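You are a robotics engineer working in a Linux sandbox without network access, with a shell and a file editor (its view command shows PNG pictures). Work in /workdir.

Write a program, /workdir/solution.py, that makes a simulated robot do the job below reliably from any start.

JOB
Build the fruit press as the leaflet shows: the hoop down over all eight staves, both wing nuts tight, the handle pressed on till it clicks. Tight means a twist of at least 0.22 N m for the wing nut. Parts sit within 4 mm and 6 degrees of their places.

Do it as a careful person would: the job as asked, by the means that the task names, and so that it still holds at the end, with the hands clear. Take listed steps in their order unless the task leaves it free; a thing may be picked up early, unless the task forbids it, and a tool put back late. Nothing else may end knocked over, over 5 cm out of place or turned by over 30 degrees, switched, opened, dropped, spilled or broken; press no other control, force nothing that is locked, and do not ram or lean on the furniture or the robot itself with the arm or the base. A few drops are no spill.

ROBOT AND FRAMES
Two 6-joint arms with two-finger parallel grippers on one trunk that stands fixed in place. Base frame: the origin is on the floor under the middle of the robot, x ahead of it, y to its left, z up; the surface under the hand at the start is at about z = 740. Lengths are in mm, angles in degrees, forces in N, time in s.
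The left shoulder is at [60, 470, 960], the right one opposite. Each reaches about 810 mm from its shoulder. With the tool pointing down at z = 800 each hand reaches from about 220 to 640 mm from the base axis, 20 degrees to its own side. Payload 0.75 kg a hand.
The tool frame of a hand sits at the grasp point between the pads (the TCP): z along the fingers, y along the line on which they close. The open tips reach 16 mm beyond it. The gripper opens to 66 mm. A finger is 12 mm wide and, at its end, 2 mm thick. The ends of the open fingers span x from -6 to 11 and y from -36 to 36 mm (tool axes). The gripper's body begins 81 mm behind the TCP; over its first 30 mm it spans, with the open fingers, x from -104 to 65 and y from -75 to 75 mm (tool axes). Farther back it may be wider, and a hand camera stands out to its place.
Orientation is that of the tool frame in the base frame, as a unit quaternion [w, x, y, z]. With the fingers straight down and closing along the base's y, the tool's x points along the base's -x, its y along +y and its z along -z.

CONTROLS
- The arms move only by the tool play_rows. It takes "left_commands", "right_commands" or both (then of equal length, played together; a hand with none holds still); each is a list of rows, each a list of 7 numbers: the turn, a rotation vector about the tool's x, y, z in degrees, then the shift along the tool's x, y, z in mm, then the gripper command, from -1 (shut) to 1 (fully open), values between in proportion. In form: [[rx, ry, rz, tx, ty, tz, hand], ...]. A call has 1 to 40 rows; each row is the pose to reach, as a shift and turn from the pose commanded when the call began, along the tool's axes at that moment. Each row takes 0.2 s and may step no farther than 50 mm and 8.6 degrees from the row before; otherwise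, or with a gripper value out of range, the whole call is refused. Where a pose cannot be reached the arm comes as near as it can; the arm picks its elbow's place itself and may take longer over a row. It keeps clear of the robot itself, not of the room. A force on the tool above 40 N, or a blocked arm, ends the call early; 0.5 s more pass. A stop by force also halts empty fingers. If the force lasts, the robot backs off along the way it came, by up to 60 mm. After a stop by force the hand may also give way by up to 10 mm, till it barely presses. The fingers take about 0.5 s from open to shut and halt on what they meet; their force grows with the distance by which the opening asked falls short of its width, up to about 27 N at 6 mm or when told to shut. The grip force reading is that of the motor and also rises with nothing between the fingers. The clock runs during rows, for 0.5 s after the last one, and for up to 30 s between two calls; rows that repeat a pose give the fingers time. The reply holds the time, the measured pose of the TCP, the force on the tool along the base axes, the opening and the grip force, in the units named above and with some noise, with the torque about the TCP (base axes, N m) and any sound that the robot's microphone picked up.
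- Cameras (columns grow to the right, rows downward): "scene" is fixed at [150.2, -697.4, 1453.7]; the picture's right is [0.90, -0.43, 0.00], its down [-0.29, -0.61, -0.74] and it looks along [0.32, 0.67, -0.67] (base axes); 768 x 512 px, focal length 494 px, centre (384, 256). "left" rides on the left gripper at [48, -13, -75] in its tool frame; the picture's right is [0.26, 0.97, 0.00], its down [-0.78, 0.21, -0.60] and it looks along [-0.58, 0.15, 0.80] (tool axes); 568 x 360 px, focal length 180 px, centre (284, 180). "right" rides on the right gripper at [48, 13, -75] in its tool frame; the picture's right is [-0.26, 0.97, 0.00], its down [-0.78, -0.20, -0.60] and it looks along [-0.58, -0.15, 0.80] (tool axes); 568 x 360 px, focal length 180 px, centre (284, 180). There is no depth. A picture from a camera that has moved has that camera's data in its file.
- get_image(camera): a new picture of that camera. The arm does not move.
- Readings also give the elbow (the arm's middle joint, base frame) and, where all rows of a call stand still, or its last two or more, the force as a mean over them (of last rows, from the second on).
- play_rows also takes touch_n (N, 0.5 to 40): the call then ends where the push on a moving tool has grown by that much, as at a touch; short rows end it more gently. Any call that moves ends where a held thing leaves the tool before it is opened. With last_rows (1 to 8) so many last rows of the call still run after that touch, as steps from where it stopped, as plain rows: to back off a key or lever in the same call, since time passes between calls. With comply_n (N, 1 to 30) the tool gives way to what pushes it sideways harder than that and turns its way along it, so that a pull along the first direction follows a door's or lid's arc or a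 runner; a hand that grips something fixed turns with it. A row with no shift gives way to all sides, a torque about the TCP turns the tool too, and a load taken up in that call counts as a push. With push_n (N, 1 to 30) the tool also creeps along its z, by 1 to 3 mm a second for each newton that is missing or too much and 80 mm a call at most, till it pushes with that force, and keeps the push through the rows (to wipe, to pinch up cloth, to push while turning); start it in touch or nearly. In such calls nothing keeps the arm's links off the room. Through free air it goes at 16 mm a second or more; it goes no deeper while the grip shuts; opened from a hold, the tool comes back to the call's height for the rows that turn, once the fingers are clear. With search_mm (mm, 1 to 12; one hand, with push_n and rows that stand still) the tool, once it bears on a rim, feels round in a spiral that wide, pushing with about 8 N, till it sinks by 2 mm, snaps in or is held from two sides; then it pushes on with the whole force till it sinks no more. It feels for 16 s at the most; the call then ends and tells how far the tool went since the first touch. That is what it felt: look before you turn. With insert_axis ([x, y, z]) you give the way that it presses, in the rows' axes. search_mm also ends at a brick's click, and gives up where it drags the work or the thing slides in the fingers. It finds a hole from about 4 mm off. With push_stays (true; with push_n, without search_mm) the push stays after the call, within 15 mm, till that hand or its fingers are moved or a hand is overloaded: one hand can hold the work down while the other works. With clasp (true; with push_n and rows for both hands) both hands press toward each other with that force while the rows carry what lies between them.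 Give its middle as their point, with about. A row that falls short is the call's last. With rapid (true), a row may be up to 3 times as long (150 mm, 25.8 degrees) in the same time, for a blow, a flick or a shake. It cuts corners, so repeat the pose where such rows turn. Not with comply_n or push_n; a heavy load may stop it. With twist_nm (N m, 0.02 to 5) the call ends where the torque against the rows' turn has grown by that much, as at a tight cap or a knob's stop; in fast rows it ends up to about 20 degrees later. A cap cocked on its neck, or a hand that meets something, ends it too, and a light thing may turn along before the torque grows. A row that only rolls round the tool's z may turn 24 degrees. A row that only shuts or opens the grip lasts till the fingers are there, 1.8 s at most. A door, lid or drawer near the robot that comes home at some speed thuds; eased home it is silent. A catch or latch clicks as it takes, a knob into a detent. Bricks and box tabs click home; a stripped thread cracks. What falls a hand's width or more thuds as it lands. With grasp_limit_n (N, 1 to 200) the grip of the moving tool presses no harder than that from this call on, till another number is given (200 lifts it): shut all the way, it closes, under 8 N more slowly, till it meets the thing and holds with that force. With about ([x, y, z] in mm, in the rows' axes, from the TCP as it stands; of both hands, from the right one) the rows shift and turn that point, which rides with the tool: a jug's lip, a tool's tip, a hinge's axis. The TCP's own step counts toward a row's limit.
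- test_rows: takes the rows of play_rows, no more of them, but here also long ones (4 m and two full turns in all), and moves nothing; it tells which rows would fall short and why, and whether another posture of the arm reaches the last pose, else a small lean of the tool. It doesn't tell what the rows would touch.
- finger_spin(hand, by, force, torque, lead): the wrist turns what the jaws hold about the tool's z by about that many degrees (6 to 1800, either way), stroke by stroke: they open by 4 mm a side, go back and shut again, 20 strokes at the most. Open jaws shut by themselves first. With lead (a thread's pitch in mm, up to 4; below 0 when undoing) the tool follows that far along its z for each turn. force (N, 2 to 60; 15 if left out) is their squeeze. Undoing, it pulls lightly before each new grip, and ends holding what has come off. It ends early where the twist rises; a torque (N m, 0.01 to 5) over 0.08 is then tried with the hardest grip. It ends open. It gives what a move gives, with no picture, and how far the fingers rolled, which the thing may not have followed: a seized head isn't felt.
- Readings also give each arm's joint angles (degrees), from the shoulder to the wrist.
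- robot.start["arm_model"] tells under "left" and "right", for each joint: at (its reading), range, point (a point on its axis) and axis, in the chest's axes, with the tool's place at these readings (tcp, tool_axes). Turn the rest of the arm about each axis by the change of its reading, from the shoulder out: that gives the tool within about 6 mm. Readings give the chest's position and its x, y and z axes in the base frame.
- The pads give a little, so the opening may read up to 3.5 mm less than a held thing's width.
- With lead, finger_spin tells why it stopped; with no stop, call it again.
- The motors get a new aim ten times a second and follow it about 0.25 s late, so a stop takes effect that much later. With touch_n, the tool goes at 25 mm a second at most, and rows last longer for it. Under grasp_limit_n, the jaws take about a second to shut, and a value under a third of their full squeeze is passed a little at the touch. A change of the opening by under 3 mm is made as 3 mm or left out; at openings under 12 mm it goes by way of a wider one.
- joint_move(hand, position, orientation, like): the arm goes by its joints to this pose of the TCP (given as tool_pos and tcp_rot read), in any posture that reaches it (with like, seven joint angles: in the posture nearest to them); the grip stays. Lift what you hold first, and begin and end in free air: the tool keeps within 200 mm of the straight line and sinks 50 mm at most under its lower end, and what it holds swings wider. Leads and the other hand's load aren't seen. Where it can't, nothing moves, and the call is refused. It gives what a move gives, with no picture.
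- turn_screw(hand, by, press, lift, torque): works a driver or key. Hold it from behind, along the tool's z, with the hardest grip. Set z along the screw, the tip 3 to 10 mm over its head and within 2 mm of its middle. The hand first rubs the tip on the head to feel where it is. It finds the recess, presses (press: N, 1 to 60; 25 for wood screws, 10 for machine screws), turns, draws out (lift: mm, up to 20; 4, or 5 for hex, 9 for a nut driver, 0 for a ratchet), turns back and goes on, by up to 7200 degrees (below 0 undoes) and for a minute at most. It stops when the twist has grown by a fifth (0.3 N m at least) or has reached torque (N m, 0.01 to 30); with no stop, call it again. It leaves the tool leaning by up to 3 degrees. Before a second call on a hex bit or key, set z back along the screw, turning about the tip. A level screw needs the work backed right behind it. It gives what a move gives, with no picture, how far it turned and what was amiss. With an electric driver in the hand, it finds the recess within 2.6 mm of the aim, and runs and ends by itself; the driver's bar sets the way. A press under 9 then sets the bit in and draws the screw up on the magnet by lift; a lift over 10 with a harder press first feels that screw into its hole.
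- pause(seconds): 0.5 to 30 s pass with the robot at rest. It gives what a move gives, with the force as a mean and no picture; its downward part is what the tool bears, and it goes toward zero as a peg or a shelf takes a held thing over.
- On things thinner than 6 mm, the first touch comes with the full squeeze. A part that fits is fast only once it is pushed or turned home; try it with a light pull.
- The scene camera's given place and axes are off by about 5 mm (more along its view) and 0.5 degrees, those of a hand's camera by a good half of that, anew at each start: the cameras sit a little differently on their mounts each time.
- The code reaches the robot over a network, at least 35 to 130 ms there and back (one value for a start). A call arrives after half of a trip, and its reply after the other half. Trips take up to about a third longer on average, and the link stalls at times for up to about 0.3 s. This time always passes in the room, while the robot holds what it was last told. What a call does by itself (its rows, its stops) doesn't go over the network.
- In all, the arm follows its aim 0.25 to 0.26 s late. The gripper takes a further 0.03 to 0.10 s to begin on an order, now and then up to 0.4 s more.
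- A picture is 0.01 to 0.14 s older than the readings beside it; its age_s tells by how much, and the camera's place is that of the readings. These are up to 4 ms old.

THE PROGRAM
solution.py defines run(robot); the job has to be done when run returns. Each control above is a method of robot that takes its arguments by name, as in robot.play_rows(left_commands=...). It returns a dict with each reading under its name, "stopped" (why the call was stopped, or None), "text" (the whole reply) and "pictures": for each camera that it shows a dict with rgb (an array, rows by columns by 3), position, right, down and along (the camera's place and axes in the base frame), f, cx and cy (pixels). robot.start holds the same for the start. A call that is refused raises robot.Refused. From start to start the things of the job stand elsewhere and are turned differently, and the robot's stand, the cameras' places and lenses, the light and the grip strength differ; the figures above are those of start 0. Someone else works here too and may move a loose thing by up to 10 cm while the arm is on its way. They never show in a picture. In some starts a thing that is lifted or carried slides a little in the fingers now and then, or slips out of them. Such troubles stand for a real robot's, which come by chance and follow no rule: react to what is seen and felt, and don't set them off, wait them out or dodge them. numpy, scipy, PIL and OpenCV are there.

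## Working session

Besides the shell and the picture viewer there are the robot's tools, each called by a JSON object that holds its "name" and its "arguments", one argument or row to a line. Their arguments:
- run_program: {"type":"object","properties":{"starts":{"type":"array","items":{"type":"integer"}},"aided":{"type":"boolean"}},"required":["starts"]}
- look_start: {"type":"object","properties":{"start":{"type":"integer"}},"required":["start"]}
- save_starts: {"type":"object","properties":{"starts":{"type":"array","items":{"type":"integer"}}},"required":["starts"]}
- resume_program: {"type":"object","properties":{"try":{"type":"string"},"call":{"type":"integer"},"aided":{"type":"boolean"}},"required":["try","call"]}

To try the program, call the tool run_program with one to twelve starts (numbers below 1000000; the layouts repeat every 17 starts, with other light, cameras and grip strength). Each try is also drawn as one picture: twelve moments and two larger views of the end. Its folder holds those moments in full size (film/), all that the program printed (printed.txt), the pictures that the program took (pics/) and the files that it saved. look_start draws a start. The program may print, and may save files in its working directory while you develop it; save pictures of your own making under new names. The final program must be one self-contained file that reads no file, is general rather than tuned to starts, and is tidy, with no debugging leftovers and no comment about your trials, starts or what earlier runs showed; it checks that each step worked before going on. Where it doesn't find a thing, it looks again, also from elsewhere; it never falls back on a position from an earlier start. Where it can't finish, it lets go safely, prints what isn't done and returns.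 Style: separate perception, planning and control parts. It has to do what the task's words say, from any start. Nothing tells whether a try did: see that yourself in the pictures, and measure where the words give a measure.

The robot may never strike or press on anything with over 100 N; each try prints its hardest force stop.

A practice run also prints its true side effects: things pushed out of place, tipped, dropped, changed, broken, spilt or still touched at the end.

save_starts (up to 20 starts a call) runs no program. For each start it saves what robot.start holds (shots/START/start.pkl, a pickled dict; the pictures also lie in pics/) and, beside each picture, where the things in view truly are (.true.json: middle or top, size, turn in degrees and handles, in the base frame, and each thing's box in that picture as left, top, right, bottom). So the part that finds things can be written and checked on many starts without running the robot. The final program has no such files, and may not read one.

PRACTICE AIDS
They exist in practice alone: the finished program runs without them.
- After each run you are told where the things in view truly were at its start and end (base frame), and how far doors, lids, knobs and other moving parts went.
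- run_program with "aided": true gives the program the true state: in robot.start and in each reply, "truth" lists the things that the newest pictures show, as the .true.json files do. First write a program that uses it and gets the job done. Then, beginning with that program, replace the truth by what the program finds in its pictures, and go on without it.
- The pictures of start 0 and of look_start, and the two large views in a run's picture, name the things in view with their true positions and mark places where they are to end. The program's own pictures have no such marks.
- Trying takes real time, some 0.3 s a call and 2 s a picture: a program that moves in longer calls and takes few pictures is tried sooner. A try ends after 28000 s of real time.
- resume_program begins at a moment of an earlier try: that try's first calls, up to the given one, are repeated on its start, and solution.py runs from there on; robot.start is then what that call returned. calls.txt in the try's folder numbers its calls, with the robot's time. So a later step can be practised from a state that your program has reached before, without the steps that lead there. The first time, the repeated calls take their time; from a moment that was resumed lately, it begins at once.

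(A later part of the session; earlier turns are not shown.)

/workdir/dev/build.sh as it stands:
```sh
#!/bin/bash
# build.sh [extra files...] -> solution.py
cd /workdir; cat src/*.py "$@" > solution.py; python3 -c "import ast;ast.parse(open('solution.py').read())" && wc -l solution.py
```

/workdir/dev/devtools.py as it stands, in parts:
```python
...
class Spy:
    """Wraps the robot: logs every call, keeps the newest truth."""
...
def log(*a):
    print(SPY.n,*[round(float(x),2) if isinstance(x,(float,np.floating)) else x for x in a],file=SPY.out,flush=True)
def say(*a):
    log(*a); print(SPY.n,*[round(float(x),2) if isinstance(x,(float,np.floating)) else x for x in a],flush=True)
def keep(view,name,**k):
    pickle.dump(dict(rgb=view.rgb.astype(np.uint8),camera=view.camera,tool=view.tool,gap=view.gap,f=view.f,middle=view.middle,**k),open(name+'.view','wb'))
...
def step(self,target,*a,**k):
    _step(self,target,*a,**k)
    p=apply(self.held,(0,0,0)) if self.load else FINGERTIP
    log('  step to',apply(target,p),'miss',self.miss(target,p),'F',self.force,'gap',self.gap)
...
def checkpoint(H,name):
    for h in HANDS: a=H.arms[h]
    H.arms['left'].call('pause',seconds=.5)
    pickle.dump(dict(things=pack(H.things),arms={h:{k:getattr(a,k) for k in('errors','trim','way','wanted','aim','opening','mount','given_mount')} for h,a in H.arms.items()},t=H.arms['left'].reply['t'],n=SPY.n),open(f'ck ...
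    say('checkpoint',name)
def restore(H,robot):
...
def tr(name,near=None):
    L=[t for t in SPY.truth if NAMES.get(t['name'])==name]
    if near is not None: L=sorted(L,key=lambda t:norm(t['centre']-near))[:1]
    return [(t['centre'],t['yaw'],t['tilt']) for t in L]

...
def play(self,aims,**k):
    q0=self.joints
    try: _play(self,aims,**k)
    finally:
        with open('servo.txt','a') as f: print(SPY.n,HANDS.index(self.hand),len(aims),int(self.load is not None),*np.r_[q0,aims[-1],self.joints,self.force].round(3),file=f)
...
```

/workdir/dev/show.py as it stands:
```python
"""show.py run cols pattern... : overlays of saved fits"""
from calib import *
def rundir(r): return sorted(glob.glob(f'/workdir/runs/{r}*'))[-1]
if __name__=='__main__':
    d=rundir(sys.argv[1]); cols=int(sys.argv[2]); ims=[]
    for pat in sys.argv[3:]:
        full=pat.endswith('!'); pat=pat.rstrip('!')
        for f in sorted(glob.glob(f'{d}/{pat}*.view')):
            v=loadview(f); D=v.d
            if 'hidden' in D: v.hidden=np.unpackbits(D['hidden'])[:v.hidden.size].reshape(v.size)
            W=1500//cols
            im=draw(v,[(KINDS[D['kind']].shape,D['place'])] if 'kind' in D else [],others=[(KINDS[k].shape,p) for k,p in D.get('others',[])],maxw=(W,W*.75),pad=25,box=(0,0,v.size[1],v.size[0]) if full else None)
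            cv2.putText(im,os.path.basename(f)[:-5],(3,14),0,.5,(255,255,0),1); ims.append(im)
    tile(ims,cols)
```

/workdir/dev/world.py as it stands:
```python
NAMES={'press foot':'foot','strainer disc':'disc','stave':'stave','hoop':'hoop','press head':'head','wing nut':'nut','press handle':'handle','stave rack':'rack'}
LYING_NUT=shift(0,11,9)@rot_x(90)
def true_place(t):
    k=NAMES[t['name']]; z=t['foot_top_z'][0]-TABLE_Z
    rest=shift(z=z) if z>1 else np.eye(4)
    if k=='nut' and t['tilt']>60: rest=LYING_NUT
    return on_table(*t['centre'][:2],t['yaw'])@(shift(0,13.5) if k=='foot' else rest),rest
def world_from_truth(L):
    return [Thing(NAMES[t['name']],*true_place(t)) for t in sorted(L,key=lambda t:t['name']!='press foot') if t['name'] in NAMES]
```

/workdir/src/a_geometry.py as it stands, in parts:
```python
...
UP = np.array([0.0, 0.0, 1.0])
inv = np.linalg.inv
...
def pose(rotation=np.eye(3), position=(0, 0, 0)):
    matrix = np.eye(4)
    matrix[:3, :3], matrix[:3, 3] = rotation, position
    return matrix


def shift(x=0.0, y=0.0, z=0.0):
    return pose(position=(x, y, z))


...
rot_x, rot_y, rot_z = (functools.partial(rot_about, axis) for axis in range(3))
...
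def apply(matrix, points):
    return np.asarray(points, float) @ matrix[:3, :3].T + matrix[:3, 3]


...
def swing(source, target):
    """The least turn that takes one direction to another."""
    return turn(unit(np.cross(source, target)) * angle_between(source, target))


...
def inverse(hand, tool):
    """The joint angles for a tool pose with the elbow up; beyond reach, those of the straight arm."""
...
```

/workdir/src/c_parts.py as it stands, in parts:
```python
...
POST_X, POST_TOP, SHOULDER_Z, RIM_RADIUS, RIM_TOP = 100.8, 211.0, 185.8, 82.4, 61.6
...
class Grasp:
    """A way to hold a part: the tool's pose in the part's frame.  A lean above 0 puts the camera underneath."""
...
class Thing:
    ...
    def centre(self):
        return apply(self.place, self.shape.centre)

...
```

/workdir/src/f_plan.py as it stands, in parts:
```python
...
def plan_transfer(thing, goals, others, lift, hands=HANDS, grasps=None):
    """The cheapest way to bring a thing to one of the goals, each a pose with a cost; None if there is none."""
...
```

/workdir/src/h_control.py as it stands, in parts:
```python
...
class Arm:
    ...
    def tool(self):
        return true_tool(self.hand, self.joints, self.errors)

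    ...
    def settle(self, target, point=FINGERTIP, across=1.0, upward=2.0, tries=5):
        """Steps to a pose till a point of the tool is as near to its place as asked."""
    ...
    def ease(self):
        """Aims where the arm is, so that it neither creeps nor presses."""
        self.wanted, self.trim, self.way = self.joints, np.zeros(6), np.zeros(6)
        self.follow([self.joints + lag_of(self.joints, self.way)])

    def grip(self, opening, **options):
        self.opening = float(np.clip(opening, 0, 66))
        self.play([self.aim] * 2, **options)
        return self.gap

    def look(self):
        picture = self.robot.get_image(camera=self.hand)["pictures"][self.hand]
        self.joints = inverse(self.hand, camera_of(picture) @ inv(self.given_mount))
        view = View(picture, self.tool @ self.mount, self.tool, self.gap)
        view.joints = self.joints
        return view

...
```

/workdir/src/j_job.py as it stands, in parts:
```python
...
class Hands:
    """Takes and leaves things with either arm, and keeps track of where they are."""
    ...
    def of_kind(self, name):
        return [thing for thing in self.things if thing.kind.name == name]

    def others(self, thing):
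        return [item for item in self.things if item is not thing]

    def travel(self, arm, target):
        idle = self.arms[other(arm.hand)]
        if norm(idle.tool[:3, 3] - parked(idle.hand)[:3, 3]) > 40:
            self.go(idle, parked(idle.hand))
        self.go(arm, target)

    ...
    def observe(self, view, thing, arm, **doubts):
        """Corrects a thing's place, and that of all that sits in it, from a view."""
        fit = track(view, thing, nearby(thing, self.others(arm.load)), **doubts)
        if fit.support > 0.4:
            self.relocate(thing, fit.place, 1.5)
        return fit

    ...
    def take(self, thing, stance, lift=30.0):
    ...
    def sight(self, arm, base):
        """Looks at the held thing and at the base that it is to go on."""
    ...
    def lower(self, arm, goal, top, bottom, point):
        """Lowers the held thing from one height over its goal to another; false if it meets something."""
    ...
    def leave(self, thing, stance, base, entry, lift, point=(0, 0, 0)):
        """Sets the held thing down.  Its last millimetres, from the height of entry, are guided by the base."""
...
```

View /workdir/start0/pics/000_scene.png

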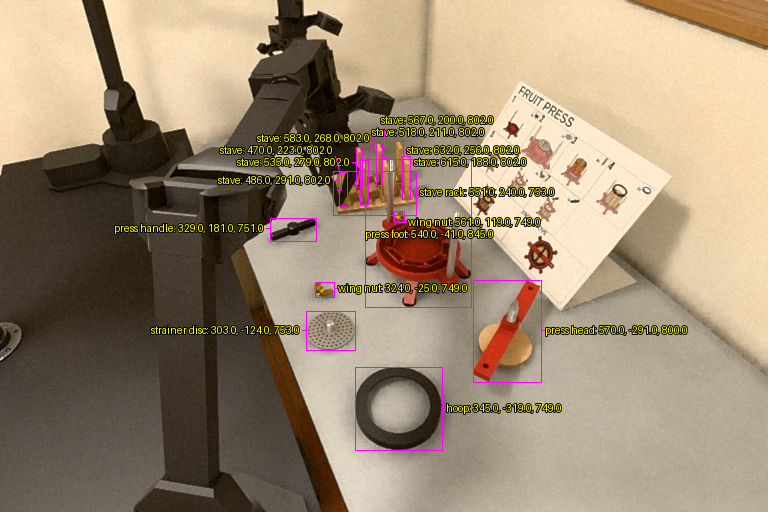

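```bash
cd /workdir/dev && python3 show.py 025 3 '0565_held!' '0570_held!' '0584_head!' '0553_head!' '0540_held!' '0550_hoop!' && ls ../runs/025*/*.png ../runs/025*/film
```

```text
../runs/025_start13/film.png

../runs/025_start13/film:
00_288s.png
01_320s.png
02_337s.png
03_376s.png
04_396s.png
05_440s.png
06_464s.png
07_515s.png
08_546s.png
09_606s.png
10_640s.png
11_674s.png
```

View /workdir/v/a.png

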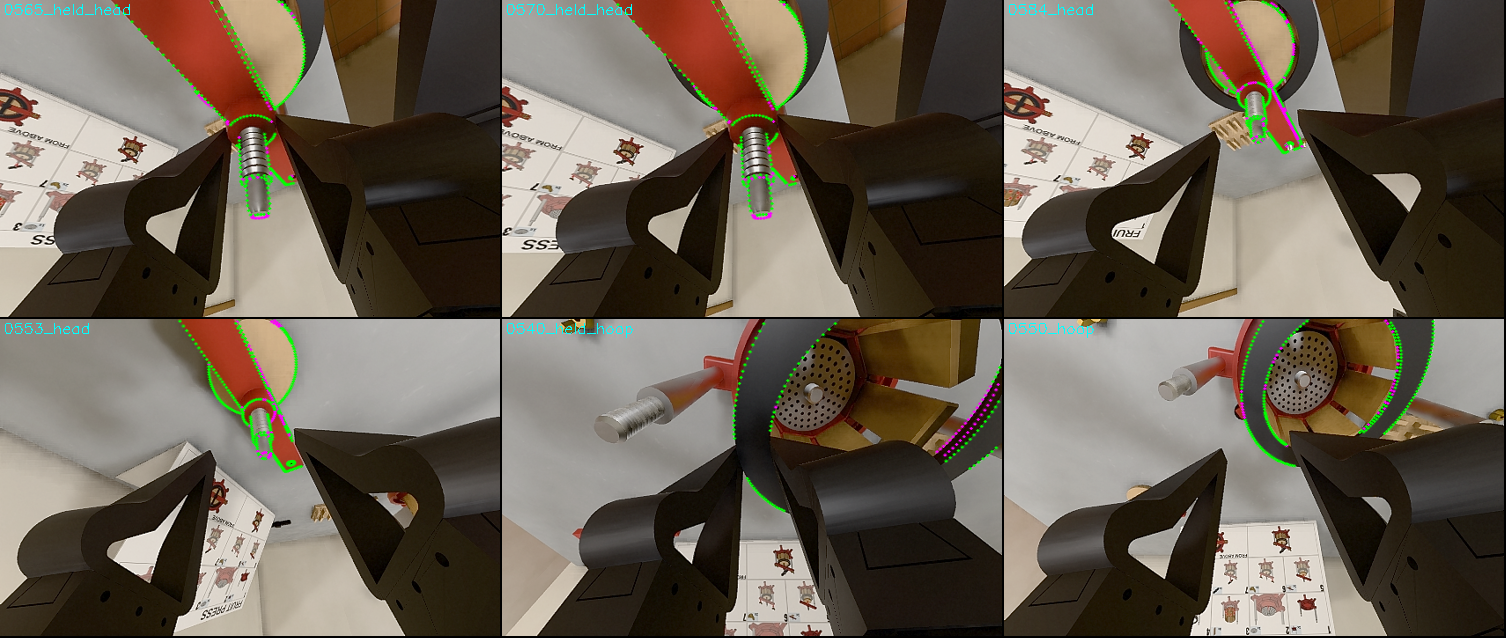

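```bash
cd /workdir && cat > dev/e9.py <<'EOF'
def rd(arm): 
    r=arm.reply; return 'z',apply(arm.tool,(0,0,11)),'F',arm.force,'T',np.array(r[arm.hand+'_wrist_torque'])*100,'gap',arm.gap,'q6',arm.joints[5],'aim6',arm.aim[5]
def run(robot):
    robot=Spy(robot); H=Hands(robot); at=restore(H,robot)
    foot=H.things[0]
    g=Grasp("tips",(0,0,15),90,41,5,0,0); g.tool=g.tool@shift(x=2)
    if at=='head':
        t=min(H.of_kind('nut'),key=lambda t:t.centre[1])
        post=min((POST_X,-POST_X),key=lambda x:apply(foot.place,(x,0,0))[1])
        goals=[(foot.place@shift(post,0,POST_TOP-3)@rot_z(a),0) for a in range(0,360,20)]
        goals=[(p,c) for p,c in goals if -110<inverse('right',p@g.tool)[5]<-60]
        p=plan_transfer(t,goals,H.others(t),30,hands=['right'],grasps=[g]); say(p.cost,inverse('right',p.leave.tool))
        H.take(t,p.take); arm=H.arms['right']; local=inv(foot.place)@p.leave.place
        goal=lambda: foot.place@local
        H.travel(arm,shift(z=30)@goal()@inv(arm.held)); H.sight(arm,foot)
        arm.settle(shift(z=12)@goal()@inv(arm.held),apply(arm.held,(0,0,0)),across=1.5,upward=3,tries=4); H.sight(arm,foot)
        arm.settle(shift(z=7)@goal()@inv(arm.held),apply(arm.held,(0,0,0)),across=.8,upward=2.5,tries=4)
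        say(H.lower(arm,goal(),7,-5,(0,0,0))); H.sight(arm,foot); say(*rd(arm),tr('nut'))
        for i in range(8):
            for k in range(2):
                try: arm.play([arm.aim+np.array([0,0,0,0,0,15*(j+1)]) for j in range(6)],twist_nm=.25)
                except Stopped as e: say('stop',e)
                say(i,*rd(arm))
            v=arm.look(); keep(v,f'{SPY.n:04d}_turn'); say(tr('nut',arm.tool[:3,3]))
            if i==1: break
            arm.grip(54); say('open',*rd(arm))
            arm.play([arm.aim-np.array([0,0,0,0,0,22.5*(j+1)]) for j in range(8)])
            v=arm.look(); keep(v,f'{SPY.n:04d}_back'); say(tr('nut',arm.tool[:3,3]))
            arm.grip(0); say('shut',*rd(arm))
        checkpoint(H,'turned')
EOF
dev/build.sh dev/devtools.py dev/e9.py
```

```text
1474 solution.py
```

{"name": "resume_program", "arguments": {
  "try": "025_start13",
  "call": 585,
  "aided": true
}}

```text
start 13: the program ran to its end; ended at 718 s after 40 calls; force stops 0; side effects: fp head is still touched; fp nut is still touched; picture: runs/026_start13/film.png
truly, at the start (base frame, mm): press foot middle [565.0, -31.0, 845.0], turned -90.0 degrees; strainer disc middle [388.0, -223.0, 753.0], turned -101.0 degrees; stave middle [436.0, 231.0, 802.0], turned -98.0 degrees; stave middle [486.0, 224.0, 802.0], turned -98.0 degrees; stave middle [536.0, 217.0, 802.0], turned -98.0 degrees; stave middle [585.0, 210.0, 802.0], turned -98.0 degrees; stave middle [427.0, 162.0, 802.0], turned -98.0 degrees; stave middle [476.0, 155.0, 802.0], turned -98.0 degrees; stave middle [526.0, 148.0, 802.0], turned -98.0 degrees; stave middle [575.0, 141.0, 802.0], turned -98.0 degrees; hoop middle [402.0, -378.0, 749.0], turned 178.0 degrees; press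 head middle [647.0, -346.0, 800.0], turned -81.0 degrees; wing nut middle [302.0, -81.0, 749.0], turned -2.0 degrees; wing nut middle [315.0, 42.0, 749.0], turned 147.0 degrees; press handle middle [743.0, 227.0, 751.0], turned -88.0 degrees; stave rack middle [506.0, 186.0, 753.0], turned -98.0 degrees
truly, at the end (base frame, mm): press foot middle [343.0, -20.0, 845.0], turned -96.0 degrees; strainer disc middle [358.0, -20.0, 803.0], turned 10.0 degrees; stave middle [313.0, -56.0, 840.0], turned 129.0 degrees; stave middle [399.0, 13.0, 840.0], turned 129.0 degrees; stave middle [362.0, 33.0, 840.0], turned -6.0 degrees; stave middle [411.0, -27.0, 840.0], turned -96.0 degrees; stave middle [322.0, 22.0, 840.0], turned -142.0 degrees; stave middle [390.0, -64.0, 840.0], turned 38.0 degrees; stave middle [302.0, -15.0, 840.0], turned -95.0 degrees; stave middle [351.0, -76.0, 840.0], turned 174.0 degrees; hoop middle [357.0, -21.0, 885.0], turned 134.0 degrees; press head middle [357.0, -21.0, 935.0], turned -96.0 degrees; wing nut middle [346.0, -121.0, 957.0], turned 140.0 degrees; press handle middle [743.0, 227.0, 751.0], turned -88.0 degrees; stave rack middle [506.0, 186.0, 753.0], turned -98.0 degrees
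585 restored /workdir/runs/025_start13/ckpt_head.pkl
585 0.61 [ 50.8  18.9  80.9   0.   80.3 -62.7]
612 True
613 z [ 343.6 -115.7  960.2] F [-4.6 -7.8 16.9] T [-19.  -4.  -4.] gap 40.5 q6 -59.62 aim6 -59.59 [([346.0, -121.0, 957.0], 26.0, 0), ([405.0, 359.0, 751.0], -108.0, 0)]
614 0 z [ 350.6 -118.4  958.4] F [ 3.7 -4.4 13.4] T [-17. -14.  17.] gap 40.5 q6 29.87 aim6 30.41
615 0 z [ 346.9 -123.5  948.4] F [ -2.8 -12.5   6.3] T [ 6.  7. 10.] gap 37.6 q6 120.44 aim6 120.41
616 [([346.0, -121.0, 957.0], -153.0, 0)]
617 open z [ 337.8 -109.9  945.7] F [-0.5 -3.1  1.8] T [-4. -4.  1.] gap 53.5 q6 120.37 aim6 120.41
620 [([346.0, -121.0, 957.0], -153.0, 0)]
621 shut z [ 344.  -116.5  944.7] F [1.4 1.2 3.5] T [-15.  -2. -88.] gap 38.4 q6 -58.13 aim6 -59.59
622 stop stopped in row 5 (right hand): the torque grew by the amount asked; the commanded pose is now the measured one
622 1 z [ 346.3 -119.8  944.2] F [-0.1 -1.3  0.8] T [ 8. 10. 17.] gap 37.8 q6 -1.12 aim6 -1.12
623 stop stopped in row 2 (right hand): the torque grew by the amount asked; the commanded pose is now the measured one
623 1 z [ 345.7 -120.7  944.3] F [-0.8 -2.1 -0.4] T [ 9.  3. 17.] gap 37.8 q6 -0.84 aim6 -0.84
624 [([346.0, -121.0, 957.0], 140.0, 0)]
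625 checkpoint turned
```

```bash
cd /workdir/dev && cat ../runs/026*/log.txt; python3 show.py 026 3 '0595!' '0599!' '060*held!' '061*held!' '061*turn!' '062*back!' '062*turn!'; ls ../runs/026*/*.view
```

```text
585 restored /workdir/runs/025_start13/ckpt_head.pkl
585 0.61 [ 50.8  18.9  80.9   0.   80.3 -62.7]
587 track nut 0.69 99 moved [ 1.3 -0.5  1.4] [-0.1 -0.  -0.1] 0.01
588   step to [ 299.7 -281.7  776.4] miss [5.  4.  3.5] F [0.  1.2 1.6] gap 64.9
589   step to [ 299.7 -281.7  776.4] miss [2.6 1.8 1. ] F [ 0.3 -0.8  1.8] gap 64.9
590 track nut 0.75 120 moved [-0.1 -0.3  1. ] [ 0.   0.1 -0. ] 0.01
591   step to [ 299.6 -282.   762.4] miss [-0.5 -0.2 -0. ] F [-0.2 -0.4  2. ] gap 64.9
592   step to [ 299.6 -282.   752.4] miss [-0.9  0.   0.1] F [-1.   0.4  1.3] gap 64.9
595   step to [ 301.2 -280.7  750.4] miss [3.9 3.8 3.2] F [-1.2 -0.1 -3.2] gap 40.5
596   step to [ 301.2 -280.7  760.4] miss [3.1 3.1 1.9] F [ 2.   0.9 -4.2] gap 40.5
597   step to [ 301.2 -280.7  772.4] miss [-0.5 -0.1 -0.7] F [ 1.1  0.9 -3.6] gap 40.5
599 held nut 0.61 117 [ 5.5 -0.7  0.9 -3.4  0.8  1. ]
599 track foot 0.62 331 moved [1.4 0.  0.7] [0.1 0.3 0.3] 0.34
600   step to [ 346.5 -123.   960.5] miss [3.2 0.2 3.1] F [5.  6.3 1.5] gap 40.5
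601   step to [ 346.5 -123.   960.5] miss [2.1 0.  2.1] F [5.5 5.8 1. ] gap 40.5
602   step to [ 346.5 -123.   960.5] miss [0.4 0.3 0.8] F [0.5 0.  1.5] gap 40.5
603 held nut 0.61 117 [ 5.6 -0.6  0.6 -3.3  1.   1.2]
603 track foot 0.64 298 moved [-1.2 -0.1 -0.3] [-0.2  0.  -0.1] 0.07
604   step to [ 345.3 -122.7  955.6] miss [ 0.1 -0.7  1.9] F [ 1.6 -0.1  1.8] gap 40.5
605   step to [ 345.3 -122.7  952.6] miss [ 0.4 -1.3 -1.1] F [-1.8 -2.3  0.2] gap 40.5
606   step to [ 345.3 -122.7  949.6] miss [-0.1 -1.2  0.8] F [-0.2 -2.7  4.7] gap 40.5
607   step to [ 345.3 -122.7  946.6] miss [ 0.  -1.1  3.8] F [-0.5 -4.2  9.3] gap 40.5
608   step to [ 345.3 -122.7  943.6] miss [ 0.2 -0.8  6.3] F [-1.  -4.6 13.8] gap 40.5
609   step to [ 345.3 -122.7  943.6] miss [ 0.2 -0.8  6.3] F [-3.4 -6.1 14.2] gap 40.5
610   step to [ 345.3 -122.7  943.6] miss [ 0.3 -0.3  5.4] F [-4.5 -6.7 16.1] gap 40.5
611   step to [ 345.3 -122.7  943.6] miss [0.1 0.3 3. ] F [-3.4 -4.9 17.3] gap 40.7
612   step to [ 345.3 -122.7  943.6] miss [-0.1  0.8  0.9] F [-4.6 -7.8 16.9] gap 40.5
612 True
613 held nut 0.56 117 [ 7.2 -0.4 -3.9 -2.1  1.4 -0.3]
613 track foot 0.6 330 moved [1.1 0.3 0.8] [ 0.  -0.2  0.1] 0.28
613 z [ 343.6 -115.7  960.2] F [-4.6 -7.8 16.9] T [-19.  -4.  -4.] gap 40.5 q6 -59.62 aim6 -59.59 [([346.0, -121.0, 957.0], 26.0, 0), ([405.0, 359.0, 751.0], -108.0, 0)]
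614 0 z [ 350.6 -118.4  958.4] F [ 3.7 -4.4 13.4] T [-17. -14.  17.] gap 40.5 q6 29.87 aim6 30.41
615 0 z [ 346.9 -123.5  948.4] F [ -2.8 -12.5   6.3] T [ 6.  7. 10.] gap 37.6 q6 120.44 aim6 120.41
616 [([346.0, -121.0, 957.0], -153.0, 0)]
617 open z [ 337.8 -109.9  945.7] F [-0.5 -3.1  1.8] T [-4. -4.  1.] gap 53.5 q6 120.37 aim6 120.41
620 [([346.0, -121.0, 957.0], -153.0, 0)]
621 shut z [ 344.  -116.5  944.7] F [1.4 1.2 3.5] T [-15.  -2. -88.] gap 38.4 q6 -58.13 aim6 -59.59
622    # play_rows ['stopped in row 5 (right hand): the torque grew by the amount asked; the commanded pose is now the measured one']
622 stop stopped in row 5 (right hand): the torque grew by the amount asked; the commanded pose is now the measured one
622 1 z [ 346.3 -119.8  944.2] F [-0.1 -1.3  0.8] T [ 8. 10. 17.] gap 37.8 q6 -1.12 aim6 -1.12
623    # play_rows ['stopped in row 2 (right hand): the torque grew by the amount asked; the commanded pose is now the measured one']
623 stop stopped in row 2 (right hand): the torque grew by the amount asked; the commanded pose is now the measured one
623 1 z [ 345.7 -120.7  944.3] F [-0.8 -2.1 -0.4] T [ 9.  3. 17.] gap 37.8 q6 -0.84 aim6 -0.84
624 [([346.0, -121.0, 957.0], 140.0, 0)]
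625 checkpoint turned
../runs/026_start13/0587_nut.view
../runs/026_start13/0590_nut.view
../runs/026_start13/0599_foot.view
../runs/026_start13/0599_held_nut.view
../runs/026_start13/0603_foot.view
../runs/026_start13/0603_held_nut.view
../runs/026_start13/0613_foot.view
../runs/026_start13/0613_held_nut.view
../runs/026_start13/0616_turn.view
../runs/026_start13/0620_back.view
../runs/026_start13/0624_turn.view
```

View /workdir/v/a.png

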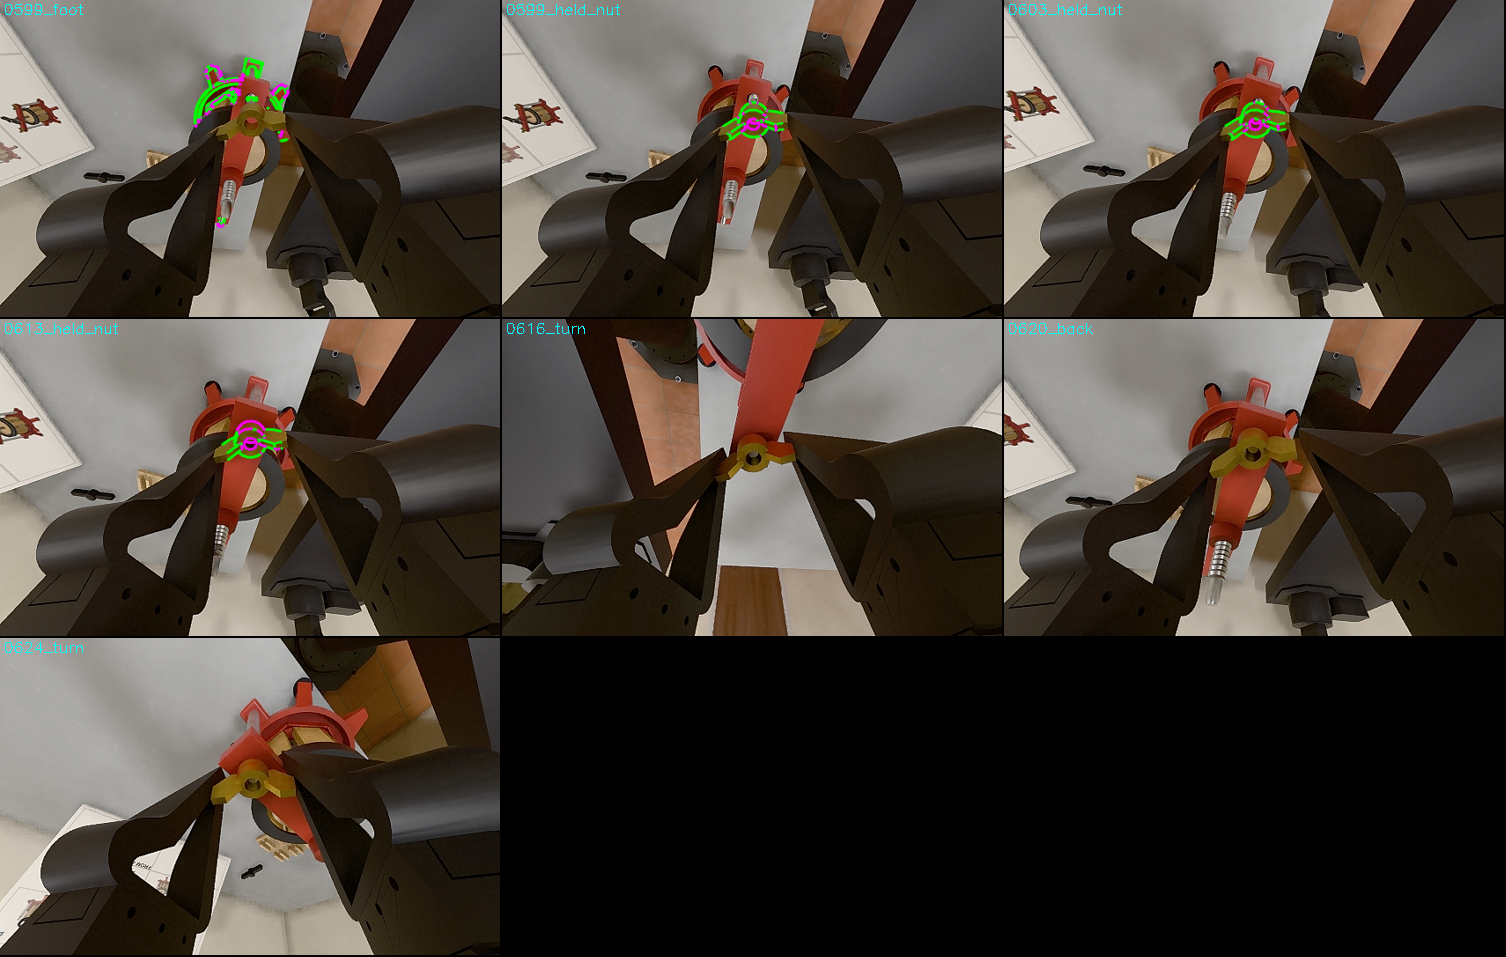

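```bash
cd /workdir && grep pause runs/026*/calls.txt | tail -1; cat > dev/e9.py <<'EOF'
def rd(arm): 
    r=arm.reply; return 'z',apply(arm.tool,(0,0,16)),'F',arm.force,'T',np.array(r[arm.hand+'_wrist_torque'])*100,'gap',arm.gap,'q6',arm.joints[5],'aim6',arm.aim[5]
def roll(arm,to,step,**k):
    n=int(np.ceil(abs(to-arm.aim[5])/step)); arm.play([np.r_[arm.aim[:5],q] for q in np.linspace(arm.aim[5],to,n+1)[1:]],**k)
def run(robot):
    robot=Spy(robot); H=Hands(robot); at=restore(H,robot)
    foot=H.things[0]; arm=H.arms['right']
    if at=='turned':
        post=min((POST_X,-POST_X),key=lambda x:apply(foot.place,(x,0,0))[1])
        arm.ease(); arm.grip(56)
        T=arm.tool; 
        def axis(z): 
            R=swing(arm.tool[:3,2],-UP)@pose(arm.tool[:3,:3]); return shift(*apply(foot.place,(post,0,z+16)))@R
        arm.settle(axis(198.6+30),(0,0,16)); roll(arm,-120,22)
        arm.wanted=np.r_[arm.wanted[:5],-120]
        t=min(H.of_kind('nut'),key=lambda t:t.centre[1]); t.place=t.rest=None
        v=arm.look(); H.observe(v,foot,arm); keep(v,f'{SPY.n:04d}_a')
        arm.settle(axis(198.6+8),(0,0,16)); arm.ease(); say(*rd(arm))
        # wing at q6 = -1 +-29 -> close at -75, push from -30
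        for i in range(16):
            roll(arm,-75,22); arm.grip(24); say('shut',*rd(arm))
            try:
                for to in (-40,50,150): 
                    roll(arm,to,6,twist_nm=.2); log(i,*rd(arm))
            except Stopped as e: say('stop',e,*rd(arm)); break
            finally:
                v=arm.look(); keep(v,f'{SPY.n:04d}_turn'); say(i,*rd(arm),tr('nut',arm.tool[:3,3]))
            arm.grip(56)
        checkpoint(H,'seated')
EOF
sed -i 's/; t.place=t.rest=None//' dev/e9.py; dev/build.sh dev/devtools.py dev/e9.py
```

```text
625 718.1 s pause
1473 solution.py
```

{"name": "resume_program", "arguments": {
  "try": "026_start13",
  "call": 625,
  "aided": true
}}

```text
start 13: the program ran to its end; ended at 900 s after 100 calls; force stops 0; side effects: fp nut is still touched; picture: runs/027_start13/film.png
truly, at the start (base frame, mm): press foot middle [565.0, -31.0, 845.0], turned -90.0 degrees; strainer disc middle [388.0, -223.0, 753.0], turned -101.0 degrees; stave middle [436.0, 231.0, 802.0], turned -98.0 degrees; stave middle [486.0, 224.0, 802.0], turned -98.0 degrees; stave middle [536.0, 217.0, 802.0], turned -98.0 degrees; stave middle [585.0, 210.0, 802.0], turned -98.0 degrees; stave middle [427.0, 162.0, 802.0], turned -98.0 degrees; stave middle [476.0, 155.0, 802.0], turned -98.0 degrees; stave middle [526.0, 148.0, 802.0], turned -98.0 degrees; stave middle [575.0, 141.0, 802.0], turned -98.0 degrees; hoop middle [402.0, -378.0, 749.0], turned 178.0 degrees; press head middle [647.0, -346.0, 800.0], turned -81.0 degrees; wing nut middle [302.0, -81.0, 749.0], turned -2.0 degrees; wing nut middle [315.0, 42.0, 749.0], turned 147.0 degrees; press handle middle [743.0, 227.0, 751.0], turned -88.0 degrees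; stave rack middle [506.0, 186.0, 753.0], turned -98.0 degrees
truly, at the end (base frame, mm): press foot middle [343.0, -20.0, 845.0], turned -96.0 degrees; strainer disc middle [358.0, -20.0, 803.0], turned 10.0 degrees; stave middle [313.0, -56.0, 840.0], turned 129.0 degrees; stave middle [399.0, 13.0, 840.0], turned 129.0 degrees; stave middle [362.0, 33.0, 840.0], turned -6.0 degrees; stave middle [411.0, -27.0, 840.0], turned -96.0 degrees; stave middle [322.0, 22.0, 840.0], turned -142.0 degrees; stave middle [390.0, -64.0, 840.0], turned 38.0 degrees; stave middle [302.0, -15.0, 840.0], turned -95.0 degrees; stave middle [351.0, -76.0, 840.0], turned 174.0 degrees; hoop middle [357.0, -21.0, 885.0], turned 134.0 degrees; press head middle [357.0, -21.0, 935.0], turned -96.0 degrees; wing nut middle [346.0, -121.0, 950.0], turned 19.0 degrees; press handle middle [743.0, 227.0, 751.0], turned -88.0 degrees; stave rack middle [506.0, 186.0, 753.0], turned -98.0 degrees
-0.6 -0.5] T [11.  3. -9.] gap 23.9 q6 -74.85 aim6 -75.0
652 1 z [ 348.7 -117.   954. ] F [-1.6 -2.2 -0.6] T [-12.   1.   9.] gap 24.1 q6 149.32 aim6 150.0 [([346.0, -121.0, 955.0], 117.0, 0)]
656 shut z [ 349.2 -121.8  955.1] F [-2.1 -0.8 -1.6] T [ 7. -1. -6.] gap 24.1 q6 -75.11 aim6 -75.0
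660 2 z [ 348.4 -116.6  955.1] F [ 0.7  0.3 -0.5] T [-10.   2.  12.] gap 24.1 q6 149.33 aim6 150.0 [([346.0, -121.0, 955.0], -62.0, 0)]
664 shut z [ 348.8 -121.1  955.6] F [0.1 0.7 0. ] T [ 3.  4. -6.] gap 24.6 q6 -75.0 aim6 -75.0
668 3 z [ 348.5 -116.1  955.3] F [ 0.9 -0.3  0.4] T [-6.  7.  9.] gap 23.9 q6 149.37 aim6 150.0 [([346.0, -121.0, 954.0], 115.0, 0)]
672 shut z [ 348.8 -121.2  956.9] F [-1.9 -2.1  0.1] T [ 3.  0. -9.] gap 24.4 q6 -74.97 aim6 -75.0
676 4 z [ 348.6 -117.1  956.1] F [-1.9 -2.3 -1.1] T [4. 0. 8.] gap 23.7 q6 149.3 aim6 150.0 [([346.0, -121.0, 953.0], -62.0, 0)]
680 shut z [ 348.  -120.   956.9] F [-2.9 -2.8  0.4] T [ 4.  1. -8.] gap 24.4 q6 -74.92 aim6 -75.0
684 5 z [ 348.3 -115.9  957.1] F [-1.  -1.8  0.6] T [-5. 10.  7.] gap 23.9 q6 149.64 aim6 150.0 [([346.0, -121.0, 953.0], 116.0, 0)]
688 shut z [ 349.5 -120.5  957.1] F [-1.4 -1.5  0.6] T [ 2. -4. -7.] gap 23.9 q6 -74.9 aim6 -75.0
692 6 z [ 349.3 -115.4  956.9] F [0.8 0.2 1. ] T [-9. 10. 10.] gap 24.1 q6 149.41 aim6 150.0 [([346.0, -121.0, 952.0], -67.0, 0)]
696 shut z [ 349.4 -120.7  957.2] F [-0.5 -0.3  0.1] T [-3.  6. -9.] gap 24.1 q6 -74.93 aim6 -75.0
700 7 z [ 349.4 -116.5  957.2] F [-2.2 -2.2 -0.2] T [ 2. -3.  8.] gap 24.4 q6 149.54 aim6 150.0 [([346.0, -121.0, 952.0], 114.0, 0)]
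704 shut z [ 349.9 -120.8  957.5] F [-0.9 -1.  -0.2] T [ 0. -5. -6.] gap 24.4 q6 -74.86 aim6 -75.0
708 8 z [ 349.3 -117.1  957.8] F [-0.7 -2.2  0.4] T [-9. 10.  8.] gap 24.6 q6 149.41 aim6 150.0 [([346.0, -121.0, 951.0], -63.0, 0)]
712 shut z [ 350.4 -120.4  957.9] F [1.8 0.7 0.6] T [ 2.  8. -5.] gap 23.5 q6 -74.67 aim6 -75.0
716 9 z [ 353.3 -116.2  958.1] F [ 2.2  0.1 -1.6] T [1. 5. 8.] gap 24.1 q6 149.43 aim6 150.0 [([346.0, -121.0, 950.0], 167.0, 0)]
720 shut z [ 348.5 -120.4  959.6] F [-0.6 -1.7  0.1] T [-9.  2. -6.] gap 24.1 q6 -75.1 aim6 -75.0
723 stop stopped in row 13 (right hand): the torque grew by the amount asked; the commanded pose is now the measured one z [ 346.6 -129.4  960.7] F [-1.7 -2.3  1. ] T [ 5.  2. -6.] gap 23.1 q6 118.61 aim6 118.61
724 10 z [ 346.3 -128.6  960.8] F [-1.7 -2.3  1. ] T [ 5.  2. -6.] gap 23.1 q6 118.55 aim6 118.61 [([346.0, -121.0, 950.0], 19.0, 0)]
725 checkpoint seated
```

```bash
cd /workdir/dev && grep -v "^... [0-9] z.*950\|track" ../runs/027*/log.txt | cut -c1-170 | sed -n '1,22p;52,200p'; python3 show.py 027 3 '06[34]*_a!' '0644!' '0708!' '0716!' '0724!'
```

```text
625 restored /workdir/runs/026_start13/ckpt_turned.pkl
628   step to [ 344.6 -124.9  969.9] miss [0.5 1.3 3. ] F [-2.6 -1.  -2.8] gap 56.3
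629   step to [ 344.6 -124.9  969.9] miss [0.3 0.6 5.1] F [-4.1 -2.1 -3.3] gap 56.3
630   step to [ 344.6 -124.9  969.9] miss [0.1 0.3 4.5] F [-4.1 -4.4 -1.5] gap 56.3
631   step to [ 344.6 -124.9  969.9] miss [1.  0.1 3.1] F [-3.2 -4.5 -1.6] gap 56.3
632   step to [ 344.6 -124.9  969.9] miss [ 1.4 -0.2  1.8] F [ 1.4 -0.3  1.3] gap 56.3
635   step to [ 350.3 -121.4  947.4] miss [1.5 0.5 2. ] F [1.7 0.6 1.9] gap 56.3
636   step to [ 350.3 -121.4  947.4] miss [ 0.9  0.4 -0.5] F [0.4 0.4 3. ] gap 56.3
637   step to [ 350.3 -121.4  947.4] miss [ 0.2  0.5 -0.9] F [ 2.8  4.4 -0.1] gap 56.3
638 z [ 348.  -119.   949.6] F [ 0.5  0.8 -2.5] T [-4. -4. -2.] gap 56.3 q6 -119.33 aim6 -119.23
640 shut z [ 347.2 -120.3  951.4] F [-0.9 -0.3 -2.6] T [ 0. -6.  2.] gap 24.1 q6 -75.59 aim6 -75.0
641 0 z [ 346.7 -120.6  951.8] F [ 2.5  2.2 -2. ] T [-3. -5. 12.] gap 24.4 q6 -40.89 aim6 -40.0
642 0 z [ 346.  -119.4  952.3] F [ 1.8  0.3 -0.2] T [5. 0. 6.] gap 24.4 q6 49.44 aim6 50.0
643 0 z [ 348.4 -118.9  952.8] F [ 0.1 -0.9 -1.3] T [-4.  5.  9.] gap 23.7 q6 149.12 aim6 150.0
644 0 z [ 348.6 -117.6  952.7] F [ 0.1 -0.9 -1.3] T [-4.  5.  9.] gap 23.7 q6 149.26 aim6 150.0 [([346.0, -121.0, 956.0], -61.0, 0)]
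648 shut z [ 349.1 -122.1  953.5] F [-1.1 -0.6 -0.5] T [11.  3. -9.] gap 23.9 q6 -74.85 aim6 -75.0
649 1 z [ 347.8 -122.1  953.4] F [-0.3 -0.8 -1.4] T [4. 0. 3.] gap 23.9 q6 -40.46 aim6 -40.0
650 1 z [ 346.4 -119.5  953.6] F [ 2.4  1.9 -1.9] T [11. -2.  4.] gap 24.1 q6 49.24 aim6 50.0
651 1 z [ 348.5 -119.4  954.1] F [-1.6 -2.2 -0.6] T [-12.   1.   9.] gap 24.1 q6 149.09 aim6 150.0
652 1 z [ 348.7 -117.   954. ] F [-1.6 -2.2 -0.6] T [-12.   1.   9.] gap 24.1 q6 149.32 aim6 150.0 [([346.0, -121.0, 955.0], 117.0, 0)]
656 shut z [ 349.2 -121.8  955.1] F [-2.1 -0.8 -1.6] T [ 7. -1. -6.] gap 24.1 q6 -75.11 aim6 -75.0
657 2 z [ 347.9 -121.8  954.9] F [ 0.5 -0.8  0.1] T [1. 0. 5.] gap 24.1 q6 -40.42 aim6 -40.0
705 8 z [ 348.6 -121.1  957.6] F [-1.5 -0.8 -1.4] T [ 5. -7.  2.] gap 24.4 q6 -40.49 aim6 -40.0
706 8 z [ 346.7 -119.5  957.8] F [0.5 0.2 1. ] T [-12.   0.   7.] gap 24.6 q6 49.25 aim6 50.0
707 8 z [ 349.1 -118.8  957.8] F [-0.7 -2.2  0.4] T [-9. 10.  8.] gap 24.6 q6 149.25 aim6 150.0
708 8 z [ 349.3 -117.1  957.8] F [-0.7 -2.2  0.4] T [-9. 10.  8.] gap 24.6 q6 149.41 aim6 150.0 [([346.0, -121.0, 951.0], -63.0, 0)]
712 shut z [ 350.4 -120.4  957.9] F [1.8 0.7 0.6] T [ 2.  8. -5.] gap 23.5 q6 -74.67 aim6 -75.0
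713 9 z [ 347.9 -121.3  957.8] F [-1.5 -2.3 -1.5] T [ 1. -4.  6.] gap 23.5 q6 -40.59 aim6 -40.0
714 9 z [ 346.9 -119.5  957.9] F [-1.3 -3.1 -1.5] T [-1.  6. 11.] gap 23.7 q6 49.35 aim6 50.0
715 9 z [ 352.9 -117.5  958.3] F [ 2.2  0.1 -1.6] T [1. 5. 8.] gap 24.1 q6 149.3 aim6 150.0
720 shut z [ 348.5 -120.4  959.6] F [-0.6 -1.7  0.1] T [-9.  2. -6.] gap 24.1 q6 -75.1 aim6 -75.0
721 10 z [ 350.6 -121.1  959.9] F [2.9 1.8 2.2] T [-5.  2. 10.] gap 23.9 q6 -40.65 aim6 -40.0
722 10 z [ 352.3 -124.3  959.8] F [ 1.5 -3.7  4. ] T [ 4. -1. 15.] gap 23.3 q6 49.23 aim6 50.0
723    # play_rows ['stopped in row 13 (right hand): the torque grew by the amount asked; the commanded pose is now the measured one']
723 stop stopped in row 13 (right hand): the torque grew by the amount asked; the commanded pose is now the measured one z [ 346.6 -129.4  960.7] F [-1.7 -2.3  1. ] T [ 5
724 10 z [ 346.3 -128.6  960.8] F [-1.7 -2.3  1. ] T [ 5.  2. -6.] gap 23.1 q6 118.55 aim6 118.61 [([346.0, -121.0, 950.0], 19.0, 0)]
725 checkpoint seated
```

View /workdir/v/a.png

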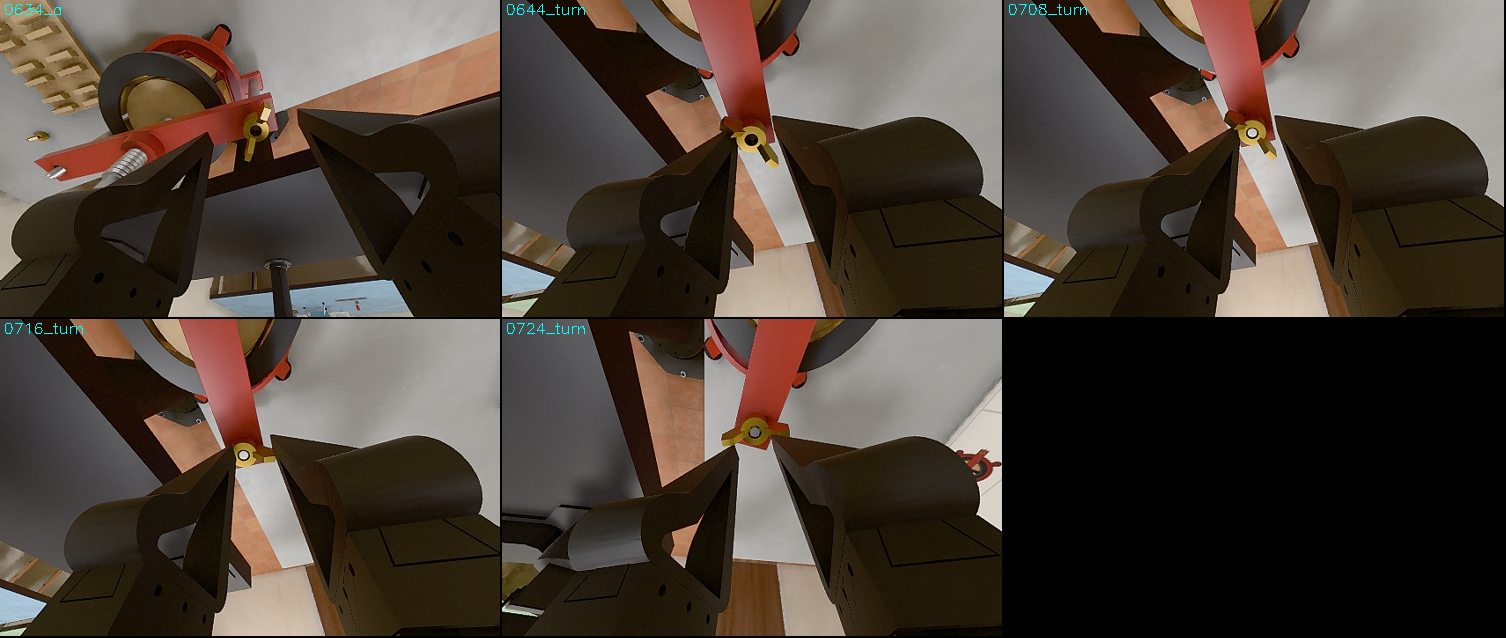

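```bash
cd /workdir && grep pause runs/027*/calls.txt | tail -1; cat >> dev/e9.py <<'EOF'
    if at=='seated':
        post=min((POST_X,-POST_X),key=lambda x:apply(foot.place,(x,0,0))[1])
        arm.ease(); arm.grip(56)
        def axis(z): 
            R=swing(arm.tool[:3,2],-UP)@pose(arm.tool[:3,:3]); return shift(*apply(foot.place,(post,0,z+16)))@R
        roll(arm,25,22); arm.wanted=np.r_[arm.wanted[:5],25]
        arm.settle(axis(198.6+5),(0,0,16)); arm.grip(22); say(*rd(arm),tr('nut',arm.tool[:3,3]))
        for i in range(24):
            roll(arm,arm.aim[5]+5,3); v=arm.look(); keep(v,f'{SPY.n:04d}_turn'); say(i,*rd(arm),tr('nut',arm.tool[:3,3])[0][1])
            if arm.reply['right_wrist_torque'][2]>.7: break
        roll(arm,arm.aim[5]-10,3); v=arm.look(); say(i,*rd(arm),tr('nut',arm.tool[:3,3])[0][1])
        arm.grip(56); arm.step(shift(z=40)@arm.tool); checkpoint(H,'tight')
EOF
dev/build.sh dev/devtools.py dev/e9.py
```

```text
725 899.8 s pause
1485 solution.py
```

{"name": "resume_program", "arguments": {
  "try": "027_start13",
  "call": 725,
  "aided": true
}}

```text
start 13: the program crashed; ended at 922 s after 29 calls; force stops 0; side effects: none; picture: runs/028_start13/film.png
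truly, at the start (base frame, mm): press foot middle [565.0, -31.0, 845.0], turned -90.0 degrees; strainer disc middle [388.0, -223.0, 753.0], turned -101.0 degrees; stave middle [436.0, 231.0, 802.0], turned -98.0 degrees; stave middle [486.0, 224.0, 802.0], turned -98.0 degrees; stave middle [536.0, 217.0, 802.0], turned -98.0 degrees; stave middle [585.0, 210.0, 802.0], turned -98.0 degrees; stave middle [427.0, 162.0, 802.0], turned -98.0 degrees; stave middle [476.0, 155.0, 802.0], turned -98.0 degrees; stave middle [526.0, 148.0, 802.0], turned -98.0 degrees; stave middle [575.0, 141.0, 802.0], turned -98.0 degrees; hoop middle [402.0, -378.0, 749.0], turned 178.0 degrees; press head middle [647.0, -346.0, 800.0], turned -81.0 degrees; wing nut middle [302.0, -81.0, 749.0], turned -2.0 degrees; wing nut middle [315.0, 42.0, 749.0], turned 147.0 degrees; press handle middle [743.0, 227.0, 751.0], turned -88.0 degrees; stave rack middle [506.0, 186.0, 753.0], turned -98.0 degrees
truly, at the end (base frame, mm): press foot middle [348.0, -20.0, 845.0], turned -93.0 degrees; strainer disc middle [363.0, -19.0, 803.0], turned 14.0 degrees; stave middle [321.0, -58.0, 840.0], turned 132.0 degrees; stave middle [402.0, 16.0, 840.0], turned 132.0 degrees; stave middle [364.0, 34.0, 840.0], turned -3.0 degrees; stave middle [417.0, -23.0, 840.0], turned -93.0 degrees; stave middle [325.0, 20.0, 840.0], turned -138.0 degrees; stave middle [398.0, -61.0, 840.0], turned 42.0 degrees; stave middle [307.0, -17.0, 840.0], turned -92.0 degrees; stave middle [359.0, -76.0, 840.0], turned 177.0 degrees; hoop middle [363.0, -21.0, 885.0], turned 138.0 degrees; press head middle [362.0, -21.0, 935.0], turned -93.0 degrees; wing nut middle [357.0, -120.0, 950.0], turned 121.0 degrees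; wing nut middle [405.0, 359.0, 751.0], turned -108.0 degrees; press handle middle [743.0, 227.0, 751.0], turned -88.0 degrees; stave rack middle [506.0, 186.0, 753.0], turned -98.0 degrees
725 restored /workdir/runs/027_start13/ckpt_seated.pkl
733 z [ 350.3 -123.2  945.8] F [-0.3 -2.4  4.1] T [16. 10.  8.] gap 38.0 q6 26.19 aim6 26.75 [([357.0, -120.0, 950.0], 133.0, 0)]
735 0 z [ 344.9 -119.5  945.5] F [-1.3 -1.   4.8] T [-8.  3.  7.] gap 26.5 q6 30.71 aim6 31.75 140.0
737 1 z [ 344.4 -119.1  945.3] F [-2.2 -2.7  6.2] T [-21.   5.   6.] gap 25.6 q6 35.66 aim6 36.75 139.0
739 2 z [ 344.5 -118.2  945.3] F [-1.1 -0.2  1.1] T [-13.   4.  12.] gap 25.6 q6 40.69 aim6 41.75 134.0
741 3 z [ 344.9 -116.9  945.2] F [-0.3  0.5  0.6] T [-9.  2. 12.] gap 25.6 q6 45.92 aim6 46.75 129.0
743 4 z [ 345.1 -116.1  945.4] F [-0.3  0.2  2.3] T [-18.  -4.  17.] gap 25.4 q6 50.69 aim6 51.75 125.0
745 5 z [ 345.5 -115.3  945.4] F [-0.3 -0.4  0.1] T [ -7. -12.  15.] gap 25.4 q6 55.82 aim6 56.75 120.0
747 6 z [ 346.  -114.4  945.2] F [ 2.4  2.8 -0.4] T [-8.  1. 17.] gap 25.4 q6 60.75 aim6 61.75 115.0
749 7 z [ 346.9 -113.4  945.3] F [2.2 3.2 0.8] T [-10.   6.  20.] gap 25.4 q6 65.73 aim6 66.75 111.0
751 8 z [ 347.5 -112.7  945.3] F [4.8 5.7 2.5] T [-7.  5. 16.] gap 25.2 q6 71.0 aim6 71.75 107.0
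753 9 z [ 348.4 -112.3  945.4] F [4.9 4.8 3.1] T [-6.  9.  7.] gap 24.6 q6 76.16 aim6 76.75 107.0
Traceback (most recent call last):
  File "solution.py", line 1482, in run
    roll(arm,arm.aim[5]+5,3); v=arm.look(); keep(v,f'{SPY.n:04d}_turn'); say(i,*rd(arm),tr('nut',arm.tool[:3,3])[0][1])
    ~~~~^^^^^^^^^^^^^^^^^^^^
  File "solution.py", line 1448, in roll
    n=int(np.ceil(abs(to-arm.aim[5])/step)); arm.play([np.r_[arm.aim[:5],q] for q in np.linspace(arm.aim[5],to,n+1)[1:]],**k)
                                             ~~~~~~~~^^^^^^^^^^^^^^^^^^^^^^^^^^^^^^^^^^^^^^^^^^^^^^^^^^^^^^^^^^^^^^^^^^^^^^^^
  File "solution.py", line 1441, in play
    try: _play(self,aims,**k)
         ~~~~~^^^^^^^^^^^^^^^
  File "solution.py", line 1087, in play
    raise Stopped(reply["stopped"] or "a pose was out of reach")
<run_path>.Stopped: stopped in row 2 (right hand): the held thing left the tool; the commanded pose is now the measured one
```

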